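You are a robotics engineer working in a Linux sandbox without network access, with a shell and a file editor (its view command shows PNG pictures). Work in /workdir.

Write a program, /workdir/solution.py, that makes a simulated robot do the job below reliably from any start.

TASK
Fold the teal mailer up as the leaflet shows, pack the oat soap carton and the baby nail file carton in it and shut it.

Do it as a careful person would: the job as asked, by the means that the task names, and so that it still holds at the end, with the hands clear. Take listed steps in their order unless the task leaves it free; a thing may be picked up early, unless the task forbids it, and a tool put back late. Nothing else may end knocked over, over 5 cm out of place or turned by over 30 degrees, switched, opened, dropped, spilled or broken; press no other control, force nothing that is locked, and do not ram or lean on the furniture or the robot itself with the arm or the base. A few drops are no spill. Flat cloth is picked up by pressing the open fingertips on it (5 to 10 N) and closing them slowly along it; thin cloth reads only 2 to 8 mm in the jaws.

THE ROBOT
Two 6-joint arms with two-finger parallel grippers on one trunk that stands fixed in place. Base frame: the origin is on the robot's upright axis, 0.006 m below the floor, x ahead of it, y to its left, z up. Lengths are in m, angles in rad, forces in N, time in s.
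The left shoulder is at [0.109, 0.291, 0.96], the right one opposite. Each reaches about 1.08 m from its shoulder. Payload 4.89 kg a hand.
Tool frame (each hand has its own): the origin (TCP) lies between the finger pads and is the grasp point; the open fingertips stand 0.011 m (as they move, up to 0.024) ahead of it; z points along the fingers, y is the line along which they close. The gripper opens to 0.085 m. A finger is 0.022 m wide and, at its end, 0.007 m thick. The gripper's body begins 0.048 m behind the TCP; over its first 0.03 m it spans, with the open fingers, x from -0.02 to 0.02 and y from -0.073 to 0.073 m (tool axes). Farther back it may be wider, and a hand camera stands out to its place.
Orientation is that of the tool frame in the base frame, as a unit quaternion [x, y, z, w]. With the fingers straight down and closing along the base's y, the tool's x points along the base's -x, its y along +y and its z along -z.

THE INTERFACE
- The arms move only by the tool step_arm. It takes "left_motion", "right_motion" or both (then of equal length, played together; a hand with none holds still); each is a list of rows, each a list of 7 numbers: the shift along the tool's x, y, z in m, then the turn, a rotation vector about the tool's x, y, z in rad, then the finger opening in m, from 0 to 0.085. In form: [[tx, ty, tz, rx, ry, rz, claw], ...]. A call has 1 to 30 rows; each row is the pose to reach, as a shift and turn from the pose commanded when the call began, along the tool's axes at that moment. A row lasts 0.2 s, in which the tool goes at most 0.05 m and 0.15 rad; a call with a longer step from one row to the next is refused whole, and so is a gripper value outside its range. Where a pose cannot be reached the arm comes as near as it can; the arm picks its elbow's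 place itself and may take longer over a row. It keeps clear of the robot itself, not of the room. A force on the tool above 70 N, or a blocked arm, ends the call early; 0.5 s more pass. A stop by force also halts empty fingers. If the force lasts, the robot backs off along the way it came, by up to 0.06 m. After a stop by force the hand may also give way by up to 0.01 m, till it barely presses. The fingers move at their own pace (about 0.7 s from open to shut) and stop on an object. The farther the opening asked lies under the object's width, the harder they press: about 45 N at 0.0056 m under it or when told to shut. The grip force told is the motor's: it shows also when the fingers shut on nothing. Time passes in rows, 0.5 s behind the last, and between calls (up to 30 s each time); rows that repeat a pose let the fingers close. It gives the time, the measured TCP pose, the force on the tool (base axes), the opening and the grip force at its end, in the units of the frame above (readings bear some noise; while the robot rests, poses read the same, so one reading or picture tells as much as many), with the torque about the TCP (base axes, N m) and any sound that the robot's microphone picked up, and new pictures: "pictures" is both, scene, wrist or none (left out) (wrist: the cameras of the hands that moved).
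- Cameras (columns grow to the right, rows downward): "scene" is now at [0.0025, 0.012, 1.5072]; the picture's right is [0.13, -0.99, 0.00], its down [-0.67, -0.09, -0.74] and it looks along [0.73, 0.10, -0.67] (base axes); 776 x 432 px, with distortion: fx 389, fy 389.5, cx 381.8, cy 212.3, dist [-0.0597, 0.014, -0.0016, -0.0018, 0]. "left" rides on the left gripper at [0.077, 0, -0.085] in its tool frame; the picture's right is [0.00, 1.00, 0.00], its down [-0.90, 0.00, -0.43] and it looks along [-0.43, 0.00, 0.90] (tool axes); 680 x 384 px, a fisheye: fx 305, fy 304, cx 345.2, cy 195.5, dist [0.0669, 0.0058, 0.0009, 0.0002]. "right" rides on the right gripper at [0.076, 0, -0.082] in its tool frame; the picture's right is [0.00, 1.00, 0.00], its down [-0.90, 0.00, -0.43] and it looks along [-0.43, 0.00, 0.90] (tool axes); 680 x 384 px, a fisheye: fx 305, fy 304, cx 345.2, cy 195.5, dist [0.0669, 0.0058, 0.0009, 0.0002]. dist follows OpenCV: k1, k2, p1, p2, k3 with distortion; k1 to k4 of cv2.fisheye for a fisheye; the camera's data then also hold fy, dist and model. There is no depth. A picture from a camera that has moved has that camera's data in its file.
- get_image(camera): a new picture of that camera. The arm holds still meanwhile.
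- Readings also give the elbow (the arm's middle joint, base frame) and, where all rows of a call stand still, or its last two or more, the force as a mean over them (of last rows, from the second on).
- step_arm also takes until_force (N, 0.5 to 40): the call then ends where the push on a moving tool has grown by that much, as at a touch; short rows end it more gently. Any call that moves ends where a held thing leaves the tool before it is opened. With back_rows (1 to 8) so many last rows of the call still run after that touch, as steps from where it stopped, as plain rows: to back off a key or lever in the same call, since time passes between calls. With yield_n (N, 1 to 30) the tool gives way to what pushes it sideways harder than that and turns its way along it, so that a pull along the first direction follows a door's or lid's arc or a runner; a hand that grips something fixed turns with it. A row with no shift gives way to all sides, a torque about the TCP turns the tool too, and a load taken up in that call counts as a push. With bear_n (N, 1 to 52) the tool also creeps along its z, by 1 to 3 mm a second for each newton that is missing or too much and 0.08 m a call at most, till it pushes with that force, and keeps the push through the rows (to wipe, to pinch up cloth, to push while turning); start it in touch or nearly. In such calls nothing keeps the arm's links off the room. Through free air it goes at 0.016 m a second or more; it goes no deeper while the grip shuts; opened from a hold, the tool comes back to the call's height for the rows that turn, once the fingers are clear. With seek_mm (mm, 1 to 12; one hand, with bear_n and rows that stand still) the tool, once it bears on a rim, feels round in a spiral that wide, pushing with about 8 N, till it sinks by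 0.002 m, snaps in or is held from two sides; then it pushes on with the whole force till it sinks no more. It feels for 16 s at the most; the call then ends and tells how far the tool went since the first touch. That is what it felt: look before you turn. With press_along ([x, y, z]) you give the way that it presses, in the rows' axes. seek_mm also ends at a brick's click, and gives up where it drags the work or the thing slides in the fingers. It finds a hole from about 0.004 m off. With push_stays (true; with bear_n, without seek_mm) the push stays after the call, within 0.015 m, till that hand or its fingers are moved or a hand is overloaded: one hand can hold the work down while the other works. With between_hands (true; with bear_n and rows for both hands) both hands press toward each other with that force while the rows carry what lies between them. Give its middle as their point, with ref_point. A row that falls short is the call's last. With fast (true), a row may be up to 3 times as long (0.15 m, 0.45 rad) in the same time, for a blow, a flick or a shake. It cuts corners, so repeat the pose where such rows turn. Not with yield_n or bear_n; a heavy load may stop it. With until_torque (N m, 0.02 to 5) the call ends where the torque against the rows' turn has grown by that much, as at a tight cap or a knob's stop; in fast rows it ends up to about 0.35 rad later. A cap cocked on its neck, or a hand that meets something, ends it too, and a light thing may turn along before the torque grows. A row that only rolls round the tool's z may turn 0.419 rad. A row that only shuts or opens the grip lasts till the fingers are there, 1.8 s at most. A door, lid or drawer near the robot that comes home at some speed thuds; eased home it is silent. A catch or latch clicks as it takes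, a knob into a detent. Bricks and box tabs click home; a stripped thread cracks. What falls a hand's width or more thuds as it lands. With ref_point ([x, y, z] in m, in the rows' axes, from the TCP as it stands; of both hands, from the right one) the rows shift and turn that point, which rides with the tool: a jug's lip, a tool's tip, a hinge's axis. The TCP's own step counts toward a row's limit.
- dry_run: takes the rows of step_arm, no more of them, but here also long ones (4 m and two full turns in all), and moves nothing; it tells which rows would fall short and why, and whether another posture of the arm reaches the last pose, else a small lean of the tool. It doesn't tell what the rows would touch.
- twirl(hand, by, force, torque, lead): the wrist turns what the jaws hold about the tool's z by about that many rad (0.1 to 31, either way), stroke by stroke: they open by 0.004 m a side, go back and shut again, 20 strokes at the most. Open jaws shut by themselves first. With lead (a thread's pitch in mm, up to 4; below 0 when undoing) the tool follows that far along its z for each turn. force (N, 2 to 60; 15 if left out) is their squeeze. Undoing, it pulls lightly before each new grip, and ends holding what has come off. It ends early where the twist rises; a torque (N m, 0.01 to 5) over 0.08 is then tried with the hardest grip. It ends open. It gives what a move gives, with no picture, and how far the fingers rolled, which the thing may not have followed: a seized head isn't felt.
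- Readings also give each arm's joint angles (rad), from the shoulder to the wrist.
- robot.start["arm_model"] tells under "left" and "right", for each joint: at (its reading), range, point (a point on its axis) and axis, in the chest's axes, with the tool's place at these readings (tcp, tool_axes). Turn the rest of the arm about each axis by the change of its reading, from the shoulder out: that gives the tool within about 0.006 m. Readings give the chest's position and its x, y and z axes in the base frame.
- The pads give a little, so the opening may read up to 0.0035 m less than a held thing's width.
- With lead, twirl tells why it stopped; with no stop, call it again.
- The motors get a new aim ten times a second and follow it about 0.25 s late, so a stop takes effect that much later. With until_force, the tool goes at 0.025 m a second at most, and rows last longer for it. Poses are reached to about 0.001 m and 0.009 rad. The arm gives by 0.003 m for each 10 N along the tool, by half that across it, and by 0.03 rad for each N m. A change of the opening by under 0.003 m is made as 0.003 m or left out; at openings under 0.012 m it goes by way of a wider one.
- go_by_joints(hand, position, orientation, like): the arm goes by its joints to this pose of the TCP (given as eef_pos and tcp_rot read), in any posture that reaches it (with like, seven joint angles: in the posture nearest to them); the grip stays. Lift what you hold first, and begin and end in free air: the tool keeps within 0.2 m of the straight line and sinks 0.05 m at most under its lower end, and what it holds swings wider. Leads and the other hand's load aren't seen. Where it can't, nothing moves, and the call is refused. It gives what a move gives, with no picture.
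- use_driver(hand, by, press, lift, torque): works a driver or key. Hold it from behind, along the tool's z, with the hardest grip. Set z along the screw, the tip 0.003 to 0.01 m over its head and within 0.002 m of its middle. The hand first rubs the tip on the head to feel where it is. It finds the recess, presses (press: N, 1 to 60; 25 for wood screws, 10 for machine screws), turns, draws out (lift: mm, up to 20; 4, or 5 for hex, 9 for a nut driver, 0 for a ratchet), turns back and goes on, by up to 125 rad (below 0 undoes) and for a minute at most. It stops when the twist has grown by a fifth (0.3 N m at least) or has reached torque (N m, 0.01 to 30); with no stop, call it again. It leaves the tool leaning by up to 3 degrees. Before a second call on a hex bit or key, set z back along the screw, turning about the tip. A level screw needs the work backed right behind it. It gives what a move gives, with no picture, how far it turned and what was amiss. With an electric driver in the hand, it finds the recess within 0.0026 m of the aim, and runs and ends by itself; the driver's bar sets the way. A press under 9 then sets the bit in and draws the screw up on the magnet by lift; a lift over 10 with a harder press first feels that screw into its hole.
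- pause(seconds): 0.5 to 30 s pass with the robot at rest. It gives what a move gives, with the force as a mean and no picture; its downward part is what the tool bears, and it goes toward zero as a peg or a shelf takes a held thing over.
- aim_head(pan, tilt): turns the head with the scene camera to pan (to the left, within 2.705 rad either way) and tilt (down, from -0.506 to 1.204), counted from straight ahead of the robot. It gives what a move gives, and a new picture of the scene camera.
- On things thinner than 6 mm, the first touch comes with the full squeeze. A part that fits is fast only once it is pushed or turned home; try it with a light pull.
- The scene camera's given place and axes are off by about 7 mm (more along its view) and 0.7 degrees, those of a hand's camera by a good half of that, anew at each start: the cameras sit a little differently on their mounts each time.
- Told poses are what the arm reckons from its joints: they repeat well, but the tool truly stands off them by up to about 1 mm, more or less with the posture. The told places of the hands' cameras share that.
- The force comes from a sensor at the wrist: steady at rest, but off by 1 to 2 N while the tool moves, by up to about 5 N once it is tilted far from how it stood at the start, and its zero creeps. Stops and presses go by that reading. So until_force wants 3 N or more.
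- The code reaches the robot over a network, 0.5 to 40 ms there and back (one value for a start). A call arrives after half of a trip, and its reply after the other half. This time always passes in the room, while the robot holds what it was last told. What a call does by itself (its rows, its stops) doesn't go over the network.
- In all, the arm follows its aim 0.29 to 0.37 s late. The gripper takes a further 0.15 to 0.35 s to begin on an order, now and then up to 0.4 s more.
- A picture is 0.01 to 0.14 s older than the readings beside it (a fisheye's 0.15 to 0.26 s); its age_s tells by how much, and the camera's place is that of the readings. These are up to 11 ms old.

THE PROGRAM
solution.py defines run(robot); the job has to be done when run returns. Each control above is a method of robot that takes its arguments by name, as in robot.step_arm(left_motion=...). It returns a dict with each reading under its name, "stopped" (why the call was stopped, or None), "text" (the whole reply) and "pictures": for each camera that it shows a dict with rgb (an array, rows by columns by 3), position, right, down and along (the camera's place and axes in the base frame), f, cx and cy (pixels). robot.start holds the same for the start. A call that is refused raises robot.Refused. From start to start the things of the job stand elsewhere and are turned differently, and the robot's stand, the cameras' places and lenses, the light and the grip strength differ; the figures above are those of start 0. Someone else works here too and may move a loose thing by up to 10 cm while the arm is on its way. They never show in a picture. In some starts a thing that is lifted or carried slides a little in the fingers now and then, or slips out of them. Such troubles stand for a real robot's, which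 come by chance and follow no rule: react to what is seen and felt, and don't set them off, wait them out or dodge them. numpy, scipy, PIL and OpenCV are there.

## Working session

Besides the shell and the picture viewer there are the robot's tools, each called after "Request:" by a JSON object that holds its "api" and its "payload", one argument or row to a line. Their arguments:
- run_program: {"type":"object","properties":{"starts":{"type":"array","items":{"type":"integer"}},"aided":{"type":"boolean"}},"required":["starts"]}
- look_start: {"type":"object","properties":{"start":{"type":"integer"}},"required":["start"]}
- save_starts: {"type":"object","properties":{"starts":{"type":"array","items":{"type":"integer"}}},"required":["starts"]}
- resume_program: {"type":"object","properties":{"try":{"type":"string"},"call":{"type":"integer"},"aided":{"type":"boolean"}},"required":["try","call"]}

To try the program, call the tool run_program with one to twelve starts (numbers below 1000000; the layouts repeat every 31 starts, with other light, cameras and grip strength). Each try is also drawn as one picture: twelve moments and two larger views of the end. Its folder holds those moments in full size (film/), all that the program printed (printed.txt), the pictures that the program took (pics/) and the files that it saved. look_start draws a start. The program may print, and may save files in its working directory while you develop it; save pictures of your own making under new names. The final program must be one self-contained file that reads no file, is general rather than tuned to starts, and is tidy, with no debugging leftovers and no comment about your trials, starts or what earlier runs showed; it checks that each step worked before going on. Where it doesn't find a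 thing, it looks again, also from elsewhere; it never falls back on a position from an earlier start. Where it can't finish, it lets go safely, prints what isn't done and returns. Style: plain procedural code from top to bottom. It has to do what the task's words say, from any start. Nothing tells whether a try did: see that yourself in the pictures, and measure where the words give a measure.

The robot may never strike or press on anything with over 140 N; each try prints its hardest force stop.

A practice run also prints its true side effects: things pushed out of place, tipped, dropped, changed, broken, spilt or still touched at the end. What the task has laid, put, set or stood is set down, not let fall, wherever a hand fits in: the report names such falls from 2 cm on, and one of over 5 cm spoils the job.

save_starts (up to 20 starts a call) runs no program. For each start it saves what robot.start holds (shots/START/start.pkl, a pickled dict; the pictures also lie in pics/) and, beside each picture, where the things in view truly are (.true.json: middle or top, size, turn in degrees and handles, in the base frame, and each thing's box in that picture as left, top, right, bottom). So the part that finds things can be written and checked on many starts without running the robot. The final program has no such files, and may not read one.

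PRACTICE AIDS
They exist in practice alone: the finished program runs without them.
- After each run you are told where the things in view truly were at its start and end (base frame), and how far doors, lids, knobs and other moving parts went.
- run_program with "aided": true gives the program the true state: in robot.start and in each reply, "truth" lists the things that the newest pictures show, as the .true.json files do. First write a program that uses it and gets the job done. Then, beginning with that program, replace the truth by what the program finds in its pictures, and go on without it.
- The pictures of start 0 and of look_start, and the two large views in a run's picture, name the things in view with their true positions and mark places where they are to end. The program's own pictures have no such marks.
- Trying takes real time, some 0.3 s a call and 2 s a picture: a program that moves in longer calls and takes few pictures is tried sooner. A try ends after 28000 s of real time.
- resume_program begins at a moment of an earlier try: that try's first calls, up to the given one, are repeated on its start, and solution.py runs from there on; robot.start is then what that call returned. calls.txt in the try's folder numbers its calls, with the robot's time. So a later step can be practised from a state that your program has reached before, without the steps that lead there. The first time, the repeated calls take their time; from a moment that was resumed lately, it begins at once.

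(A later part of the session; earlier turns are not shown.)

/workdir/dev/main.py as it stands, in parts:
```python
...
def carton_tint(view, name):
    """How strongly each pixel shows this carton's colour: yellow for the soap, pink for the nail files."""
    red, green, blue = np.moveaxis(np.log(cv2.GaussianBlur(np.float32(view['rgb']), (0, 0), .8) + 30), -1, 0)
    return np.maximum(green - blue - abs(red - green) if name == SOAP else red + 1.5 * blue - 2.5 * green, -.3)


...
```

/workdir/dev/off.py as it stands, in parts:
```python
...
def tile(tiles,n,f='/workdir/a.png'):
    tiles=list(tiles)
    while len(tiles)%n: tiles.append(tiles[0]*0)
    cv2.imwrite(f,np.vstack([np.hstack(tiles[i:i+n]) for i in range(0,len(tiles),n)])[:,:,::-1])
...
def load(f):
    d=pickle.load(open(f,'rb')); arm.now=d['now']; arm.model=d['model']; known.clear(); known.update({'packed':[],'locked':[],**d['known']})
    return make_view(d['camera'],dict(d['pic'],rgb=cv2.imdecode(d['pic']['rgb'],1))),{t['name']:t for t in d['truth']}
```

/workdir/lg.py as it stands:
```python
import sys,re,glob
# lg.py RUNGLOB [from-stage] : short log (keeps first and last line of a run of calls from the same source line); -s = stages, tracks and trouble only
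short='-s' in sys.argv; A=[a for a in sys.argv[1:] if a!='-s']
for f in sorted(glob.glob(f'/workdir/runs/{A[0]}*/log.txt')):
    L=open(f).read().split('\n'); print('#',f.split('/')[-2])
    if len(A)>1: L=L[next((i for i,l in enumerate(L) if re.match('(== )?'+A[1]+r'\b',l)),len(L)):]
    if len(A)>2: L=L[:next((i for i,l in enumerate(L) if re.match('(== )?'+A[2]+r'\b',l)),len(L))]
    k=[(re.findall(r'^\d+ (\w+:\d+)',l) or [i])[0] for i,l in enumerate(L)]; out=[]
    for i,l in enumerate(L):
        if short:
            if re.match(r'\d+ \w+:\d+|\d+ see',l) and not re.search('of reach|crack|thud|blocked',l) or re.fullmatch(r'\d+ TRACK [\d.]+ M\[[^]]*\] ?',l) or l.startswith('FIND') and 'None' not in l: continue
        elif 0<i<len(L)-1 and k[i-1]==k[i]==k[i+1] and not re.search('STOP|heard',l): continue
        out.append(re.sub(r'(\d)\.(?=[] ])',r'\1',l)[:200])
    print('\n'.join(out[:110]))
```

```bash
cd /workdir && cat > t6.py <<'E'
from dev.off import *
tiles=[]
for f in ('27/v264','27/v282','0/v257'):
    v,T=load(f'runs/053_start{f}.pkl'); tint=carton_tint(v,SOAP)
    tiles+=[v['rgb'],cv2.applyColorMap(np.uint8(np.clip((tint+.3)*220,0,255)),cv2.COLORMAP_TURBO)[:,:,::-1]]
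tile(tiles,2)
E
python t6.py; python lg.py 053_start27 place sides | grep -v 'fold_ear\|TRACK' | cut -c1-170 | head -60
```

```text
# 053_start27
== place @0 t=0 real=0
1 survey:661 
3 slide_blank:748 l[-116.9 81 141.1] F[-0.3 -0.3 0.2] g85.1/0.0 r[134.2 -51.4 139.7] F[0.8 0.3 0.1] g85.1/0.0 M[4.4 0.3 -8 -0.7 0 ]
6 slide_blank:757 l[-133.9 81.9 23.1] F[-0.1 0.2 -0.1] g44.0/0.0 r[148.3 -64 27.3] F[0.9 0.8 0.1] g44.5/0.0 M[0.6 -0.2 2.8 -0.2 0 ]
7 slide_blank:758 l[-133.8 81.9 8.2] F[-0.1 -0.1 -0.3] g44.0/0.0 r[147.9 -64 12.5] F[1.3 1.4 1.5] g44.5/0.1 STOP 
8 slide_blank:760 l[-52.6 49.3 123.2] F[-0.1 0.3 -1.2] g44.0/0.0 r[129.2 -197.6 127.9] F[0.6 0.3 -0.1] g44.5/0.0 M[-8.7 -9.3 2.8 2.8 0 ]
9 slide_blank:760 l[-52.6 49.3 123.2] F[-0.3 0.2 -1.1] g44.0/0.0 r[129.2 -197.7 127.8] F[0.7 0.2 -0.1] g44.5/0.0 
10 survey:661 l[-458.1 -52.5 307 ] F[-0.3 -0.2 -0.4] g84.0/0.1 r[385.7 -789.9 306.5] F[1 -0.5 -0.1] g84.3/0.0 
12 slide_blank:748 l[-115.6 81.1 139.9] F[-0.4 -0.2 0.2] g84.0/0.1 r[135.1 -51.5 139.3] F[0.6 0.7 0.4] g84.3/0.0 M[0.8 -0 2.9 -0.3 0 ]
15 slide_blank:757 l[-133.2 81.3 23.5] F[-0.5 0.3 -0.1] g44.0/0.2 r[148.4 -63.7 26.4] F[0.9 0.9 -0.3] g44.5/0.1 
16 slide_blank:758 l[-133.2 81.1 8.6] F[-0.4 -0.2 -0.1] g44.0/0.2 r[148.3 -64.2 12.5] F[0.9 -0.1 0.9] g44.5/0.1 STOP 
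17 slide_blank:760 l[-35.2 57.1 123.3] F[-0.1 -0 -0.4] g44.0/0.1 r[131.3 -199.2 126.9] F[1.1 -0.2 -0.6] g44.5/0.1 M[-1.9 -4.2 2.8 0.7 0 ]
18 slide_blank:760 l[-34.9 57.3 123.4] F[0.1 0 -0.7] g44.0/0.1 r[131.3 -199.3 127.2] F[0.9 -0 0.1] g44.5/0.0 
19 survey:661 l[-450.8 -21.3 305.6] F[-0.5 -0.1 -0.2] g84.0/0.0 r[349 -801.2 304.7] F[0.4 -0.5 0.3] g84.3/0.1 
20 survey:661 r[351.5 -801.3 306.9] F[0.3 0.6 0.1] g84.3/0.0 
22 slide_blank:748 l[-116.7 81.7 141.1] F[-0.3 -0.3 0.4] g84.0/0.1 r[135.4 -51.6 139.2] F[0.7 0.4 0.1] g84.3/0.2 M[1.1 -0.3 2.7 -0.3 0 ]
25 slide_blank:757 l[-133.8 82 23.7] F[-0.3 0.2 -0.2] g44.0/0.0 r[147.9 -64.4 27 ] F[1 0.4 -0.3] g44.5/0.1 
26 slide_blank:758 l[-133.6 82.2 8.9] F[-0.4 -0.4 -0.5] g44.0/0.1 r[148 -64.3 12.7] F[1.1 -0.1 0.7] g44.5/0.1 STOP 
27 slide_blank:760 l[-31.9 61 122.4] F[-0.3 -0.3 -0.6] g44.0/0.0 r[130.9 -197.9 127.6] F[0.6 -0.6 -0.5] g44.5/0.1 M[-6.1 -3.1 2.7 0.6 0 ]
28 slide_blank:760 l[-31.7 60.9 122.7] F[-0 0 -0.9] g44.0/0.0 r[131 -197.6 127.7] F[0.1 -0.4 -0.3] g44.5/0.0 
29 survey:661 l[-447.8 -5.5 306.7] F[-0.4 -0.2 -0.3] g84.0/0.1 r[339 -802.8 308.7] F[0.8 -0.6 0.5] g84.3/0.1 
30 survey:661 r[338.2 -804 306.4] F[0.9 0.1 0.6] g84.3/0.0 
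32 slide_blank:748 l[-116.3 81.4 140 ] F[-0.6 -0.3 0.3] g84.0/0.1 r[135 -50.9 138.6] F[0.9 0.8 0 ] g84.3/0.2 M[0.8 0.4 2.4 -0.2 0 ]
35 slide_blank:757 l[-133.6 80.9 22.4] F[-0.5 -0.1 -0.3] g44.0/0.2 r[147.6 -63.5 25.7] F[0.9 0.3 -0.2] g44.5/0.0 
36 slide_blank:758 l[-133.7 80.9 7.3] F[-0 -0.1 0.5] g44.0/0.1 r[148.2 -63.9 10.8] F[1.1 0.3 1.2] g44.5/0.1 STOP 
37 slide_blank:760 l[-27.2 68.9 123.9] F[-0.2 -0.4 -0.4] g44.0/0.0 r[132.2 -192.3 126 ] F[0.7 -0.6 -0.1] g44.5/0.2 M[42.8 -62.4 2.8 -31.1 0 ]
38 survey:661 l[-441.3 -0.1 305.7] F[-0.3 -0.3 -0.5] g84.0/0.0 r[335.3 -804.8 305.9] F[1.4 -1 0.5] g84.3/0.1 
40 lay_blank_ready:776 l[-130.2 -20.3 189.1] F[0.2 -0 -0.5] g84.0/0.0 r[128.9 -21 189.3] F[0.4 1.2 0.4] g84.3/0.0 M[0.7 -0.4 2.7 -0 0 ]
49 lay_blank_ready:776 l[-199.6 -80.1 180 ] F[0.1 0.2 -1 ] g84.0/0.0 r[200.4 -80.2 179.8] F[0.3 0.9 -0.3] g84.3/0.1 
== walls @51 t=113 real=159
52 hold_down:601 r[44.9 -29.5 17.9] F[0.8 -0.3 0.2] g60.5/0.0 M[-0 -0.4 1 0 0 ]
53 hold_down:602 r[44.8 -29.3 10 ] F[1.5 -0.7 1.1] g60.8/0.4 STOP 
54 hold_down:604 r[45.2 -28.8 9.2] F[3.1 -6.1 32.4] g61.9/15.8 
57 get_under_flap:809 l[-123.1 185.5 10.9] F[0.2 0.3 -0.2] g44.0/0.0 
58 get_under_flap:810 l[-122.9 185.7 5.1] F[0.2 -0.4 0.3] g44.0/0.0 STOP 
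59 get_under_flap:813 l[-113.5 185.7 5.2] F[-5.7 0.1 -0.4] g44.5/2.4 
64 get_under_flap:813 l[-94.6 187.2 49.2] F[-10.8 1.8 7.2] g44.8/5.0 lw=47
65 get_under_flap:818 l[-105.8 185.5 63.8] F[0.1 0.3 -1.1] g44.0/0.1 lw=22
66 get_under_flap:819 l[-144.4 185.9 69.7] F[0.1 0.5 -0.8] g44.0/0.0 
69 get_under_flap:822 l[-135.6 185.7 20.4] F[-1.1 0.2 1.6] g44.0/0.1 
70 get_under_flap:823 l[-108 186.1 20.4] F[-4.2 0.9 5.3] g44.5/0.4 
71 fold_back_wall:840 l[-89.9 186.5 20.6] F[4.6 3.7 0.5] g2.8/59.5 M[1 0.3 1 -0.6 0 ] lw=59
72 fold_back_wall:844 l[-91.6 13.7 117.1] F[-0.3 -0.8 10.6] g3.1/60.1 M[0.8 -0.7 1 0.4 0 ] back=134 lid=-60
73 fold_back_wall:844 l[-91.5 13.7 117 ] F[-0.4 -0.8 10.1] g3.1/59.9 
74 fold_back_wall:845 l[-94.6 86.9 130.5] F[-1.4 -1.9 2.8] g50.4/0.4 lw=36 back=78 lid=-26
75 fold_back_wall:846 l[-199.8 -80.2 179.5] F[0.1 0.8 -1.8] g84.3/0.0 back=70
76 lift_off:616 r[46.5 -30.8 21 ] F[0.9 -0.1 1.1] g70.0/0.1 STOP stopped in row 3 (right hand): the held thing left the tool 
77 lift_off:616 r[45.7 -29.6 44.1] F[1.7 -1 0.1] g60.5/0.0 
78 withdraw:624 r[200 -80.1 180.6] F[0.3 1 -0.3] g84.3/0.0 lw=33
82 hold_down:601 l[-45.6 17.8 18.5] F[-0.1 0 -0.3] g40.0/0.1 
83 hold_down:602 l[-45.4 18.1 4.2] F[0.1 0.3 0.7] g40.0/0.0 STOP 
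84 hold_down:604 l[-44.9 18 3.7] F[-3.1 -8.5 30.3] g42.0/10.9 
87 fold_front_wall:860 r[65 -120.1 -22.4] F[1.9 -1.2 0.6] g0.0/49.1 
88 fold_front_wall:861 r[64.4 -32.5 31.6] F[2.8 -3.4 3.7] g0.0/55.6 M[0.5 1.2 1 0.3 0 ] front=130
89 fold_front_wall:861 r[64.3 -32.4 31.6] F[2.7 -3.1 3.6] g0.0/55.6 
90 fold_front_wall:862 r[200 -80 180.7] F[0.2 0.9 -0.3] g84.8/0.0 M[0.8 2.1 1 0.3 0 ] front=75
108 lift_off:616 l[-44.6 16.1 25.4] F[0.1 -0.4 -0.5] g39.5/0.0 STOP stopped in row 3 (left hand): the held thing left the tool 
110 lift_off:616 r[163.9 -0.5 95.3] F[0.8 1 -0.8] g60.8/0.1 
111 withdraw:624 l[-200 -80.4 180.6] F[-0 0.4 -1.4] g84.8/0.1 r[200.3 -80 179.7] F[0.3 1 -0.5] g84.8/0.0 
```

View /workdir/a.png

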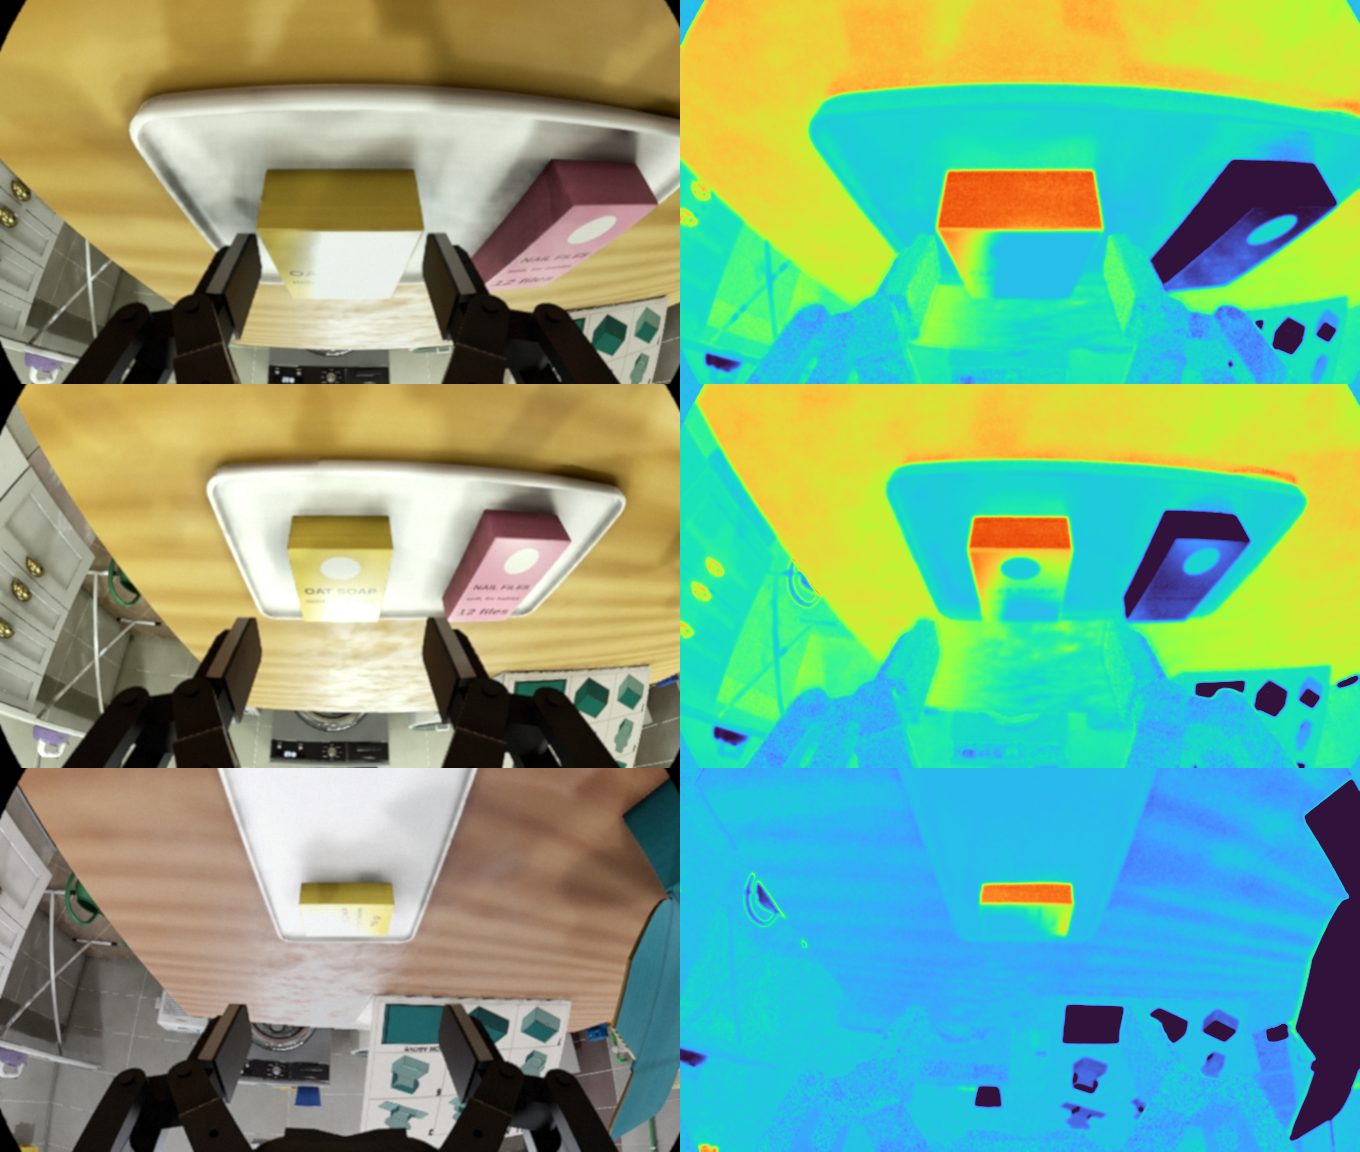

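```bash
cd /workdir && cat dev/kin.py; python -c "
import pickle
m=pickle.load(open('shots/5/start.pkl','rb'))['arm_model']
for h in m:
    if isinstance(m[h],dict): print(h,m[h]['range'],m[h]['at'])
d=pickle.load(open('runs/053_start5/v317.pkl','rb'));print(d['now']['left_joint angles'],d['now']['right_joint angles'])"
```

```text
import numpy as np
def ik(h,p,Rw):
    s=1 if h=='left' else -1; B=np.array([.06,.42*s,.96]); M=Rw.as_matrix(); z=M[:,2]
    W=p-.242*z; d=W-B; a=np.arctan2(d[1],d[0])+s*np.arcsin(.127/np.hypot(d[0],d[1]))
    f=np.array([np.cos(a),np.sin(a),0]); n=np.array([-f[1],f[0],0]); a5=np.cross(z,n); sing=np.linalg.norm(a5); a5/=sing
    P5=W-.1*a5; P4=P5+s*.127*n; e=P4-B; D=np.linalg.norm(e)
    q2=np.arctan2(e@f,e[2])-np.arccos(np.clip((.425**2+D*D-.392**2)/(2*.425*D),-1,1))
    E=B+.425*(np.sin(q2)*f+[0,0,np.cos(q2)])
    q7=np.arctan2(np.cross(-a5,M[:,0])@z,-a5@M[:,0])
    return dict(D=D,sing=np.degrees(np.arcsin(min(1,sing))),q7=np.degrees(q7),W=W,P5=P5,P4=P4,E=E,a5=a5,n=n)
left [[-2.96706, 2.96706], [-1.65806, 1.95477], [0.0, 0.0], [0.03491, 2.86234], [-1.15192, 4.76475], [-2.96706, 2.96706], [-3.05433, 3.05433]] [-0.307, -0.05934, 0.0, 1.7921, 1.73137, 1.57097, -0.30753]
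right [[-2.96706, 2.96706], [-1.65806, 1.95477], [0.0, 0.0], [0.03491, 2.86234], [-1.15192, 4.76475], [-2.96706, 2.96706], [-3.05433, 3.05433]] [0.48538, 0.35029, 0.0, 1.30446, 1.65422, 1.57167, 0.48468]
[-0.059, 0.958, 0.0, 2.536, 4.758, 1.778, 0.101] [0.906, 1.141, 0.0, 1.36, 3.705, 2.269, 0.286]
```

```bash
cd /workdir && ls && wc -l src/*.py && cat build.sh && cat full.py && cat dev/wrap.py && cat sub.py
```

```text
a.png
build.sh
dev
full.py
geo.py
last.sh
lay.py
lg.py
m0.png
m1.png
mont.py
pics
runs
shots
solution.py
src
start0
sub.py
t1.py
t2.py
t3.py
t4.py
t5.py
t6.py
tab.py
top.py
top2.py
vw.py
  126 src/10_model.py
   86 src/20_camera.py
  181 src/30_fit.py
   62 src/35_cartons.py
  193 src/40_motion.py
  137 src/50_place.py
  240 src/60_fold.py
  195 src/70_pack.py
  120 src/80_lid.py
   29 src/90_run.py
 1369 total
cd /workdir; cat src/[0-9]*.py > dev/main.py
import sys; sys.path.insert(0,'/workdir/dev')
from wrap import *
from main import *
STAGES=[('place',lay_blank_ready),('walls',fold_walls_and_ears),('sides',fold_sides),('pack',pack_cartons),('flaps',fold_lid_flaps),('home',shut_lid)]
def run(robot):
    play(robot,STAGES)
"""dev wrapper: logs every call against the truth, stores views, checkpoints between stages"""
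import sys,pickle,re,time,os,traceback; sys.path.insert(0,'/workdir/dev')
import numpy as np, cv2, main as m
from main import arm, known
np.set_printoptions(precision=1,suppress=True,linewidth=200)
def log(*a):
    with open('log.txt','a') as f: print(re.sub(r'\[ +','[',re.sub(' +',' ',' '.join(map(str,a)))),file=f)
def key(n):
    n=n.replace('teal mailer ','').replace('wall top','top').replace(' wall','').replace('lid wing','wing').replace(' flap','')
    return n
def ab(k): return ''.join(w[0] for w in k.split()) if ' ' in k else k
class Proxy:
    def __init__(s,robot): s.r=robot; s.start=robot.start; s.Refused=robot.Refused; s.n=0; s.T={}; s.seen={}; s.note(robot.start); s.lastM=None
    def note(s,r):
        s.new=[t for t in (r.get('truth') or []) if isinstance(t,dict)]
        s.T.update({t['name']:t for t in s.new})
    def changes(s):
        o=[]
        for t in s.new:
            if 'now' in t and abs(t['now']-s.seen.get(t['name'],0))>=2: s.seen[t['name']]=t['now']; o.append(f"{ab(key(t['name']))}={t['now']:.0f}")
            if t['name']=='teal mailer' and 'x' in known:
                e=np.r_[m.to_mailer(np.array(t['centre'])*1000)-[0,0,1.5],(t['yaw']-known['yaw']+180)%360-180,t['tilt']]
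                if s.lastM is None or abs(e-s.lastM).max()>.7: s.lastM=e; o.append(f'M{e}')
            if 'carton' in t['name'] or 'tray' in t['name']:
                e=np.r_[np.array(t['centre'])*1000,t['yaw'],t.get('tilt',0)]; old=s.seen.setdefault(t['name'],e)
                if abs(e-old).max()>2.5 and 'x' in known: s.seen[t['name']]=e; o.append(f"{t['name'].split()[-2]}{np.r_[m.to_mailer(e[:3]),(e[3]-known['yaw']+90)%180-90,e[4]]}")
        return ' '.join(o)
    def step_arm(s,**k):
        hands=[h for h in ('left','right') if h+'_motion' in k]
        r=s.r.step_arm(**k,**({'pictures':DEBUG[0]} if DEBUG[0] else {})); s.n+=1; s.note(r); arm.now=r
        f=sys._getframe(1)
        while f.f_code.co_name in ('move','move_hands','travel','touch_down'): f=f.f_back
        ex=[re.sub(r'; the commanded.*|approached as far as the arm can','',l)[:170] for l in r['text'].split('\n') if (l.split(':')[0] not in r or l.startswith('stopped') or 'hear' in l or 'out of reach' in l) and 'as much as was asked' not in l and not l.startswith('pic')]
        log(s.n,f"{f.f_code.co_name}:{f.f_lineno}",*[f"{h[0]}{m.where(h)} F{m.force(h)} g{r[h+'_finger_gap']*1000:.1f}/{r[h+'_finger_force']}" for h in hands if 'x' in known],'STOP' if r['stopped'] else '',*ex,s.changes())
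        return r
    def get_image(s,camera):
        r=s.r.get_image(camera=camera); s.n+=1; s.note(r); p=r['pictures'][camera]
        pickle.dump(dict(camera=camera,pic=dict(p,rgb=cv2.imencode('.png',p['rgb'])[1]),now={k:v for k,v in arm.now.items() if k!='pictures'},truth=s.new,known=dict(known),model=arm.model),open(f'v{s.n:03d}.pkl','wb'))
        c=s.changes()
        if c: log(s.n,'see',c)
        return r
    def __getattr__(s,name):
        def f(**k): s.n+=1; log(s.n,name,k if name!='dry_run' else ''); return getattr(s.r,name)(**k)
        return f
DEBUG=[None]; CHEAT=[False]
def play(robot,stages,resume=None):
    px=Proxy(robot); t0=time.time()
    if resume:
        px.n,k,arm.aim,arm.model,st=pickle.load(open(f'/workdir/runs/{resume[0]}/s{resume[1]:03d}.pkl','rb')); known.clear(); known.update({'packed':[],**k}); known.setdefault('locked',[h for h in m.HINGES[4:] if 'wing' not in h]*int(known['right top']>45)); known.update(dict.fromkeys(known['locked'],90)); arm.robot=px; px.start=st; arm.now={**st,**robot.start}
    else: m.begin(px)
    if hasattr(m,'track') and not hasattr(m,'track0'):
        m.track0=m.track
        def track(*a,**k):
            px=arm.robot; px.T={n:t for n,t in px.T.items() if 'now' not in t}; q=m.track0(*a,**k); px.lastM=None; T={key(n):t['now'] for n,t in px.T.items() if 'now' in t}; px.new=[t for t in px.T.values() if t['name']=='teal mailer']
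            log(px.n,'TRACK','%.2f'%np.divide(*m.agreement(q,known)[::-1]),px.changes(),*[f"{ab(h)} {known[h]:.0f}/{T.get(h,np.nan):.0f}" for h in m.HINGES if h not in known['locked'] and abs(known[h]-T.get(h,known[h]))>4])
            if CHEAT[0]:
                known.update({h:T[h] for h in m.HINGES if h in T and known[h]}); t=px.T['teal mailer']; known.update(x=t['centre'][0]*1000,y=t['centre'][1]*1000) if abs(px.lastM[:2]).max()>1.5 else 0
            return q
        m.track=track
        fc,sb=m.find_carton,m.slid_by
        def find(v,n):
            c=fc(v,n); t=arm.robot.T.get(n)
            log('FIND',v['camera'],n[:4],c and m.foot_of(c)[:2],c and 'w%.1f'%c['wide'],c and t and np.r_[c['x']-t['centre'][0]*1000,c['y']-t['centre'][1]*1000,(c['yaw']-t['yaw']+90)%180-90,c['wide']-t['size'][0]*1000,c['long']-t['size'][1]*1000]); return c
        def slid(*a): r=sb(*a); log('SLID',r); return r
        m.find_carton,m.slid_by=find,slid
    for name,f in stages:
        pickle.dump((px.n,dict(known),arm.aim,arm.model,{k:v for k,v in {**px.start,**arm.now}.items() if k!='pictures'}),open(f's{px.n:03d}.pkl','wb'))
        log(f'== {name} @{px.n} t={arm.now["time_s"]:.0f} real={time.time()-t0:.0f}')
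        try: f()
        except Exception as e:
            log('FAILED',name,repr(e) if isinstance(e,m.Trouble) else traceback.format_exc()[-900:]); m.take_views('scene','left','right'); return
    pickle.dump((px.n,dict(known),arm.aim,arm.model,{k:v for k,v in {**px.start,**arm.now}.items() if k!='pictures'}),open(f's{px.n:03d}.pkl','wb'))
    log(f'== END @{px.n} t={arm.now["time_s"]:.0f} real={time.time()-t0:.0f}')
def sub(f,a,b):
    f='/workdir/src/'+f+'.py' if '.' not in f else f
    s=open(f).read(); assert s.count(a)==1,(f,s.count(a),a); open(f,'w').write(s.replace(a,b))
```

```bash
cd /workdir && cat src/0*.py src/10_model.py src/20_camera.py
```

```text
"""Folds the teal mailer, packs the two cartons in it and shuts it.

Lengths are in mm and angles in degrees. The mailer's frame has its origin on the table under the
middle of the mailer's floor, X to the right, Y toward the lid and Z up. A side is -1 (left) or 1 (right).
"""
import re
from types import SimpleNamespace

import cv2
import numpy as np
from scipy import ndimage
from scipy.spatial.transform import Rotation

LEFT, RIGHT = 'left', 'right'
HAND = {-1: LEFT, 1: RIGHT}
SIDE = {LEFT: -1, RIGHT: 1}
CAMERAS = ('scene', LEFT, RIGHT)
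UP = np.array([0., 0., 1.])
CARD = 3.0
HINGES = ['front', 'back', 'lid', 'tuck'] + [f'{hand} {part}' for hand in (LEFT, RIGHT) for part in (
    'front ear', 'back ear', 'outer', 'top', 'inner', 'wing')]
SOAP, FILES = 'oat soap carton', 'baby nail file carton'
USUAL_SIZE = {SOAP: dict(wide=50, long=75, high=21), FILES: dict(wide=45.5, long=85, high=18)}

# The link to the robot, its newest readings and the poses that its hands were last sent to.
arm = SimpleNamespace(robot=None, model=None, now={}, aim={}, heard='')
# All that the cameras measure: the mailer's place, size and hinge angles, and how the cameras sit.
known = {}


class Trouble(Exception):
    """A step of the job did not work."""


def sind(a):
    return np.sin(np.radians(a))


def cosd(a):
    return np.cos(np.radians(a))


def unit(v):
    v = np.asarray(v, float)
    return v / np.linalg.norm(v, axis=-1, keepdims=True)


def turn(axis, angle):
    return Rotation.from_rotvec(np.eye(3)['xyz'.index(axis)] * np.radians(angle))


def to_room(points, state=known):
    return turn('z', state['yaw']).apply(points) + [state['x'], state['y'], state['z']]


def to_mailer(points, state=known):
    return turn('z', -state['yaw']).apply(np.subtract(points, [state['x'], state['y'], state['z']]))


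# ---------------------------------------------------------------- the mailer's shape

def pattern(state):
    """The flat blank as {panel: (parent, point on the hinge, hinge axis, convex outline)}.

    'wide' and 'deep' are half the floor's width and depth, 'high' is the height of the walls."""
    w, d, h = state['wide'], state['deep'], state['high']
    lid, tuck, top, inner = d + h, 3 * d + h - 3.1, w + h, w + h + 6.8

    def across_x(half):
        return half + [(-x, y) for x, y in half[::-1]]

    def across_y(half):
        return half + [(x, -y) for x, y in half[::-1]]

    ear = [(w - 3.3 + x, d + y) for x, y in ((0, 3), (48, 3), (52, 7.5), (52, h - 18), (28, h - 4.5), (0, h - 3))]
    wing = [(w - 11.6 + x, lid + y * d / 56.5) for x, y in (
        (0, 1.5), (20.3, 8.5), (36.3, 21.5), (48.3, 37.5), (54.8, 53.5), (54.8, 83.5), (0, 103))]
    flap = [(w - x, tuck + y) for x, y in ((17.3, 0), (21.3, h - 16.4), (25, h - 10), (31, h - 7.4))]
    panels = {
        'floor': (None, (0, 0), (1, 0), across_x([(w, -d), (w, d)])),
        'front': ('floor', (0, -d), (-1, 0), across_x([(w - 3, -d), (w - 3, .5 - lid)])),
        'back': ('floor', (0, d), (1, 0), across_x([(w - 3, d), (w - 3, lid)])),
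        'lid': ('back', (0, lid), (1, 0), across_x([(w - 11, lid), (w - 11, tuck)])),
        'tuck': ('lid', (0, tuck), (1, 0), across_x(flap))}
    for s, hand in HAND.items():
        for part, parent, x, outline in (
                ('front ear', 'front', w - 3.3, [(x, -y) for x, y in ear]),
                ('back ear', 'back', w - 3.3, ear),
                ('outer', 'floor', w, across_y([(w, d + 1), (top, d + 1)])),
                ('top', f'{hand} outer', top, across_y([(top, d - 3), (inner, d - 3)])),
                ('inner', f'{hand} top', inner, across_y([(inner, d - 3.3), (inner + h - 1.6, d - 6)])),
                ('wing', 'lid', w - 11.6, wing)):
            panels[f'{hand} {part}'] = (parent, (s * x, 0), (0, -s), [(s * x, y) for x, y in outline])
    return panels


def folded(state):
    """The panels as they stand in the room: a list of (axes, origin, anticlockwise outline)."""
    frames = {None: (turn('z', state['yaw']).as_matrix(), to_room(UP * CARD / 2, state))}
    panels = []
    for name, (parent, point, axis, outline) in pattern(state).items():
        axes, origin = frames[parent]
        turned = axes @ cv2.Rodrigues(np.radians(state.get(name, 0)) * np.array([*axis, 0.]))[0]
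        frames[name] = turned, origin + (axes - turned) @ [*point, 0]
        outline = np.array(outline, float)
        panels.append((*frames[name], outline if cv2.contourArea(np.float32(outline), True) > 0 else outline[::-1]))
    return panels


def cast(panels, eye, ways):
    """For each ray: the panel whose teal face it meets first (-1 for a cut edge or none), and how far off."""
    face, nearest = np.full(len(ways), -1), np.full(len(ways), np.inf)
    for index, (axes, origin, outline) in enumerate(panels):
        sides = np.roll(outline, -1, 0) - outline
        normals = np.r_[[UP, -UP], np.c_[sides[:, 1], -sides[:, 0], 0 * sides[:, 0]]]
        room = np.r_[CARD / 2, CARD / 2, (normals[2:, :2] * outline).sum(1)] - normals @ axes.T @ (eye - origin)
        rate = normals @ axes.T @ ways.T + 1e-12
        depth = room[:, None] / rate
        entry = np.where(rate < 0, depth, -np.inf)
        enters, leaves = entry.max(0), np.where(rate > 0, depth, np.inf).min(0)
        hit = (enters > 0) & (enters < leaves) & (enters < nearest)
        nearest[hit] = enters[hit]
        face[hit] = np.where(entry[:, hit].argmax(0) < 2, index, -1)
    return face, nearest


# ---------------------------------------------------------------- cameras

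def mount_keys(camera):
    return [f'{camera} mount {i}' for i in range(6)]


def camera_pose(view, state=known):
    """A camera's place and axes (rows: right, down, along), corrected for how it sits on its mount."""
    error = np.array([state.get(key, 0.) for key in mount_keys(view['camera'])])
    axes = np.array([view['right'], view['down'], view['along']])
    return 1000 * np.array(view['position']) + error[:3] @ axes, cv2.Rodrigues(np.radians(error[3:]))[0] @ axes


def project(view, points, state=known):
    eye, axes = camera_pose(view, state)
    x, y, z = np.moveaxis((points - eye) @ axes.T, -1, 0)
    k = view['dist']
    if view['model'] == 'fisheye':
        r = np.hypot(x, y) + 1e-9
        angle = np.arctan2(r, z)
        x, y = np.array([x, y]) * angle * np.polyval([*k[3::-1], 1], angle ** 2) / r
    else:
        x, y = np.clip(np.array([x, y]) / np.maximum(z, 1), -3, 3)
        r = x * x + y * y
        gain = np.polyval([k[4], k[1], k[0], 1], r)
        x, y = (x * gain + 2 * k[2] * x * y + k[3] * (r + 2 * x * x),
                y * gain + 2 * k[3] * x * y + k[2] * (r + 2 * y * y))
    return np.stack([x * view['f'] + view['cx'], y * view['fy'] + view['cy']], -1)


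def camera_rays(view, pixels):
    """The ways in which these pixels look, in the camera's axes."""
    lens = np.array([[view['f'], 0, view['cx']], [0, view['fy'], view['cy']], [0, 0, 1.]])
    undistort = cv2.fisheye.undistortPoints if view['model'] == 'fisheye' else cv2.undistortPoints
    flat = undistort(np.array(pixels, float).reshape(-1, 1, 2), lens, np.array(view['dist'], float))[:, 0]
    return unit(np.c_[flat, np.ones(len(flat))])


def in_picture(view, pixels, border=0):
    return ((pixels >= border) & (pixels <= np.array(view['rgb'].shape[1::-1]) - 1 - border)).all(-1)


def sample(image, pixels):
    return ndimage.map_coordinates(image, [pixels[..., 1], pixels[..., 0]], order=1, mode='nearest')


def arm_balls(hand, target, body=True):
    """Balls (x, y, z, radius) that cover the arm at this target, with or without the gripper's body."""
    tcp, tool, gap = target
    end = finger_end(gap)
    parts = [(0, s * y, z, r) for s in (-1, 1) for y, z, r in (
        (gap / 2 + 4, end - 7, 14), (gap / 2 + 4, end - 20, 14), (gap / 2 + 8, end - 34, 16),
        (gap / 2 + 20, end - 48, 19), (gap / 4 + 10, end - 60, 22), (gap / 4 + 42, end - 68, 19), (58, -68, 19))]
    if body:
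        parts += [(0, 0, z, 48) for z in (-80, -120, -160, -200)] + [(50, 0, -105, 35), (85, 0, -100, 40)]
    joints = [*wrist_points(hand, tcp, tool), 1000 * np.array(arm.now[f'{hand}_elbow'])]
    joints += [point + 1.3 * (joints[1] - joints[2]) for point in (joints[3], shoulder(hand))]
    return np.array([[*tcp + tool.apply(part[:3]), part[3]] for part in parts]
                    + [[*point, 68] for a, b in zip(joints, joints[1:]) for point in np.linspace(a, b, 7)])


def unhidden(balls, eye, ways, depth):
    """Which rays get this far without meeting one of the balls."""
    centres, radii = balls[:, :3] - eye, balls[:, 3]
    along = ways @ centres.T
    meets = ((centres ** 2).sum(1) - along ** 2 < radii ** 2) & (along > 0) & (along - radii < depth[:, None])
    return ~meets.any(1)


def make_view(camera, picture):
    """A picture together with how teal its pixels are, what may hide the mailer and a coarse grid of its rays."""
    red, green, blue = np.moveaxis(np.float32(picture['rgb']), -1, 0)
    teal = (green + blue) / 2 - red
    red, green, blue = (cv2.GaussianBlur(channel, (0, 0), 1) for channel in (red, green, blue))
    mask = (np.minimum(green, blue) > 1.15 * red + 5) & (blue < 1.55 * green + 5) & (green < 1.55 * blue + 5)
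    arms = np.vstack([arm_balls(hand, measured(hand), hand != camera) for hand in (LEFT, RIGHT)])
    screens = np.vstack([arms] + [[*to_room([s * 30, y, 10]), 33] for s in known['packed'] for y in (-20, 20)])
    view = dict(picture, camera=camera, teal=teal, mask=np.float32(mask), arms=arms, screens=screens)
    step = 4 if camera == 'scene' else 7
    pixels = np.mgrid[3:mask.shape[1]:step, 3:mask.shape[0]:step].reshape(2, -1).T
    lettering = cv2.morphologyEx(np.uint8(mask), cv2.MORPH_CLOSE, np.ones((step | 1, step | 1))) > 0
    telling = mask | ((np.max([red, green, blue], 0) > 20) & ~lettering)
    pixels = pixels[telling[pixels[:, 1], pixels[:, 0]]]
    return dict(view, rays=camera_rays(view, pixels), ray_teal=mask[pixels[:, 1], pixels[:, 0]])

cat: 'src/0*.py': No such file or directory
```

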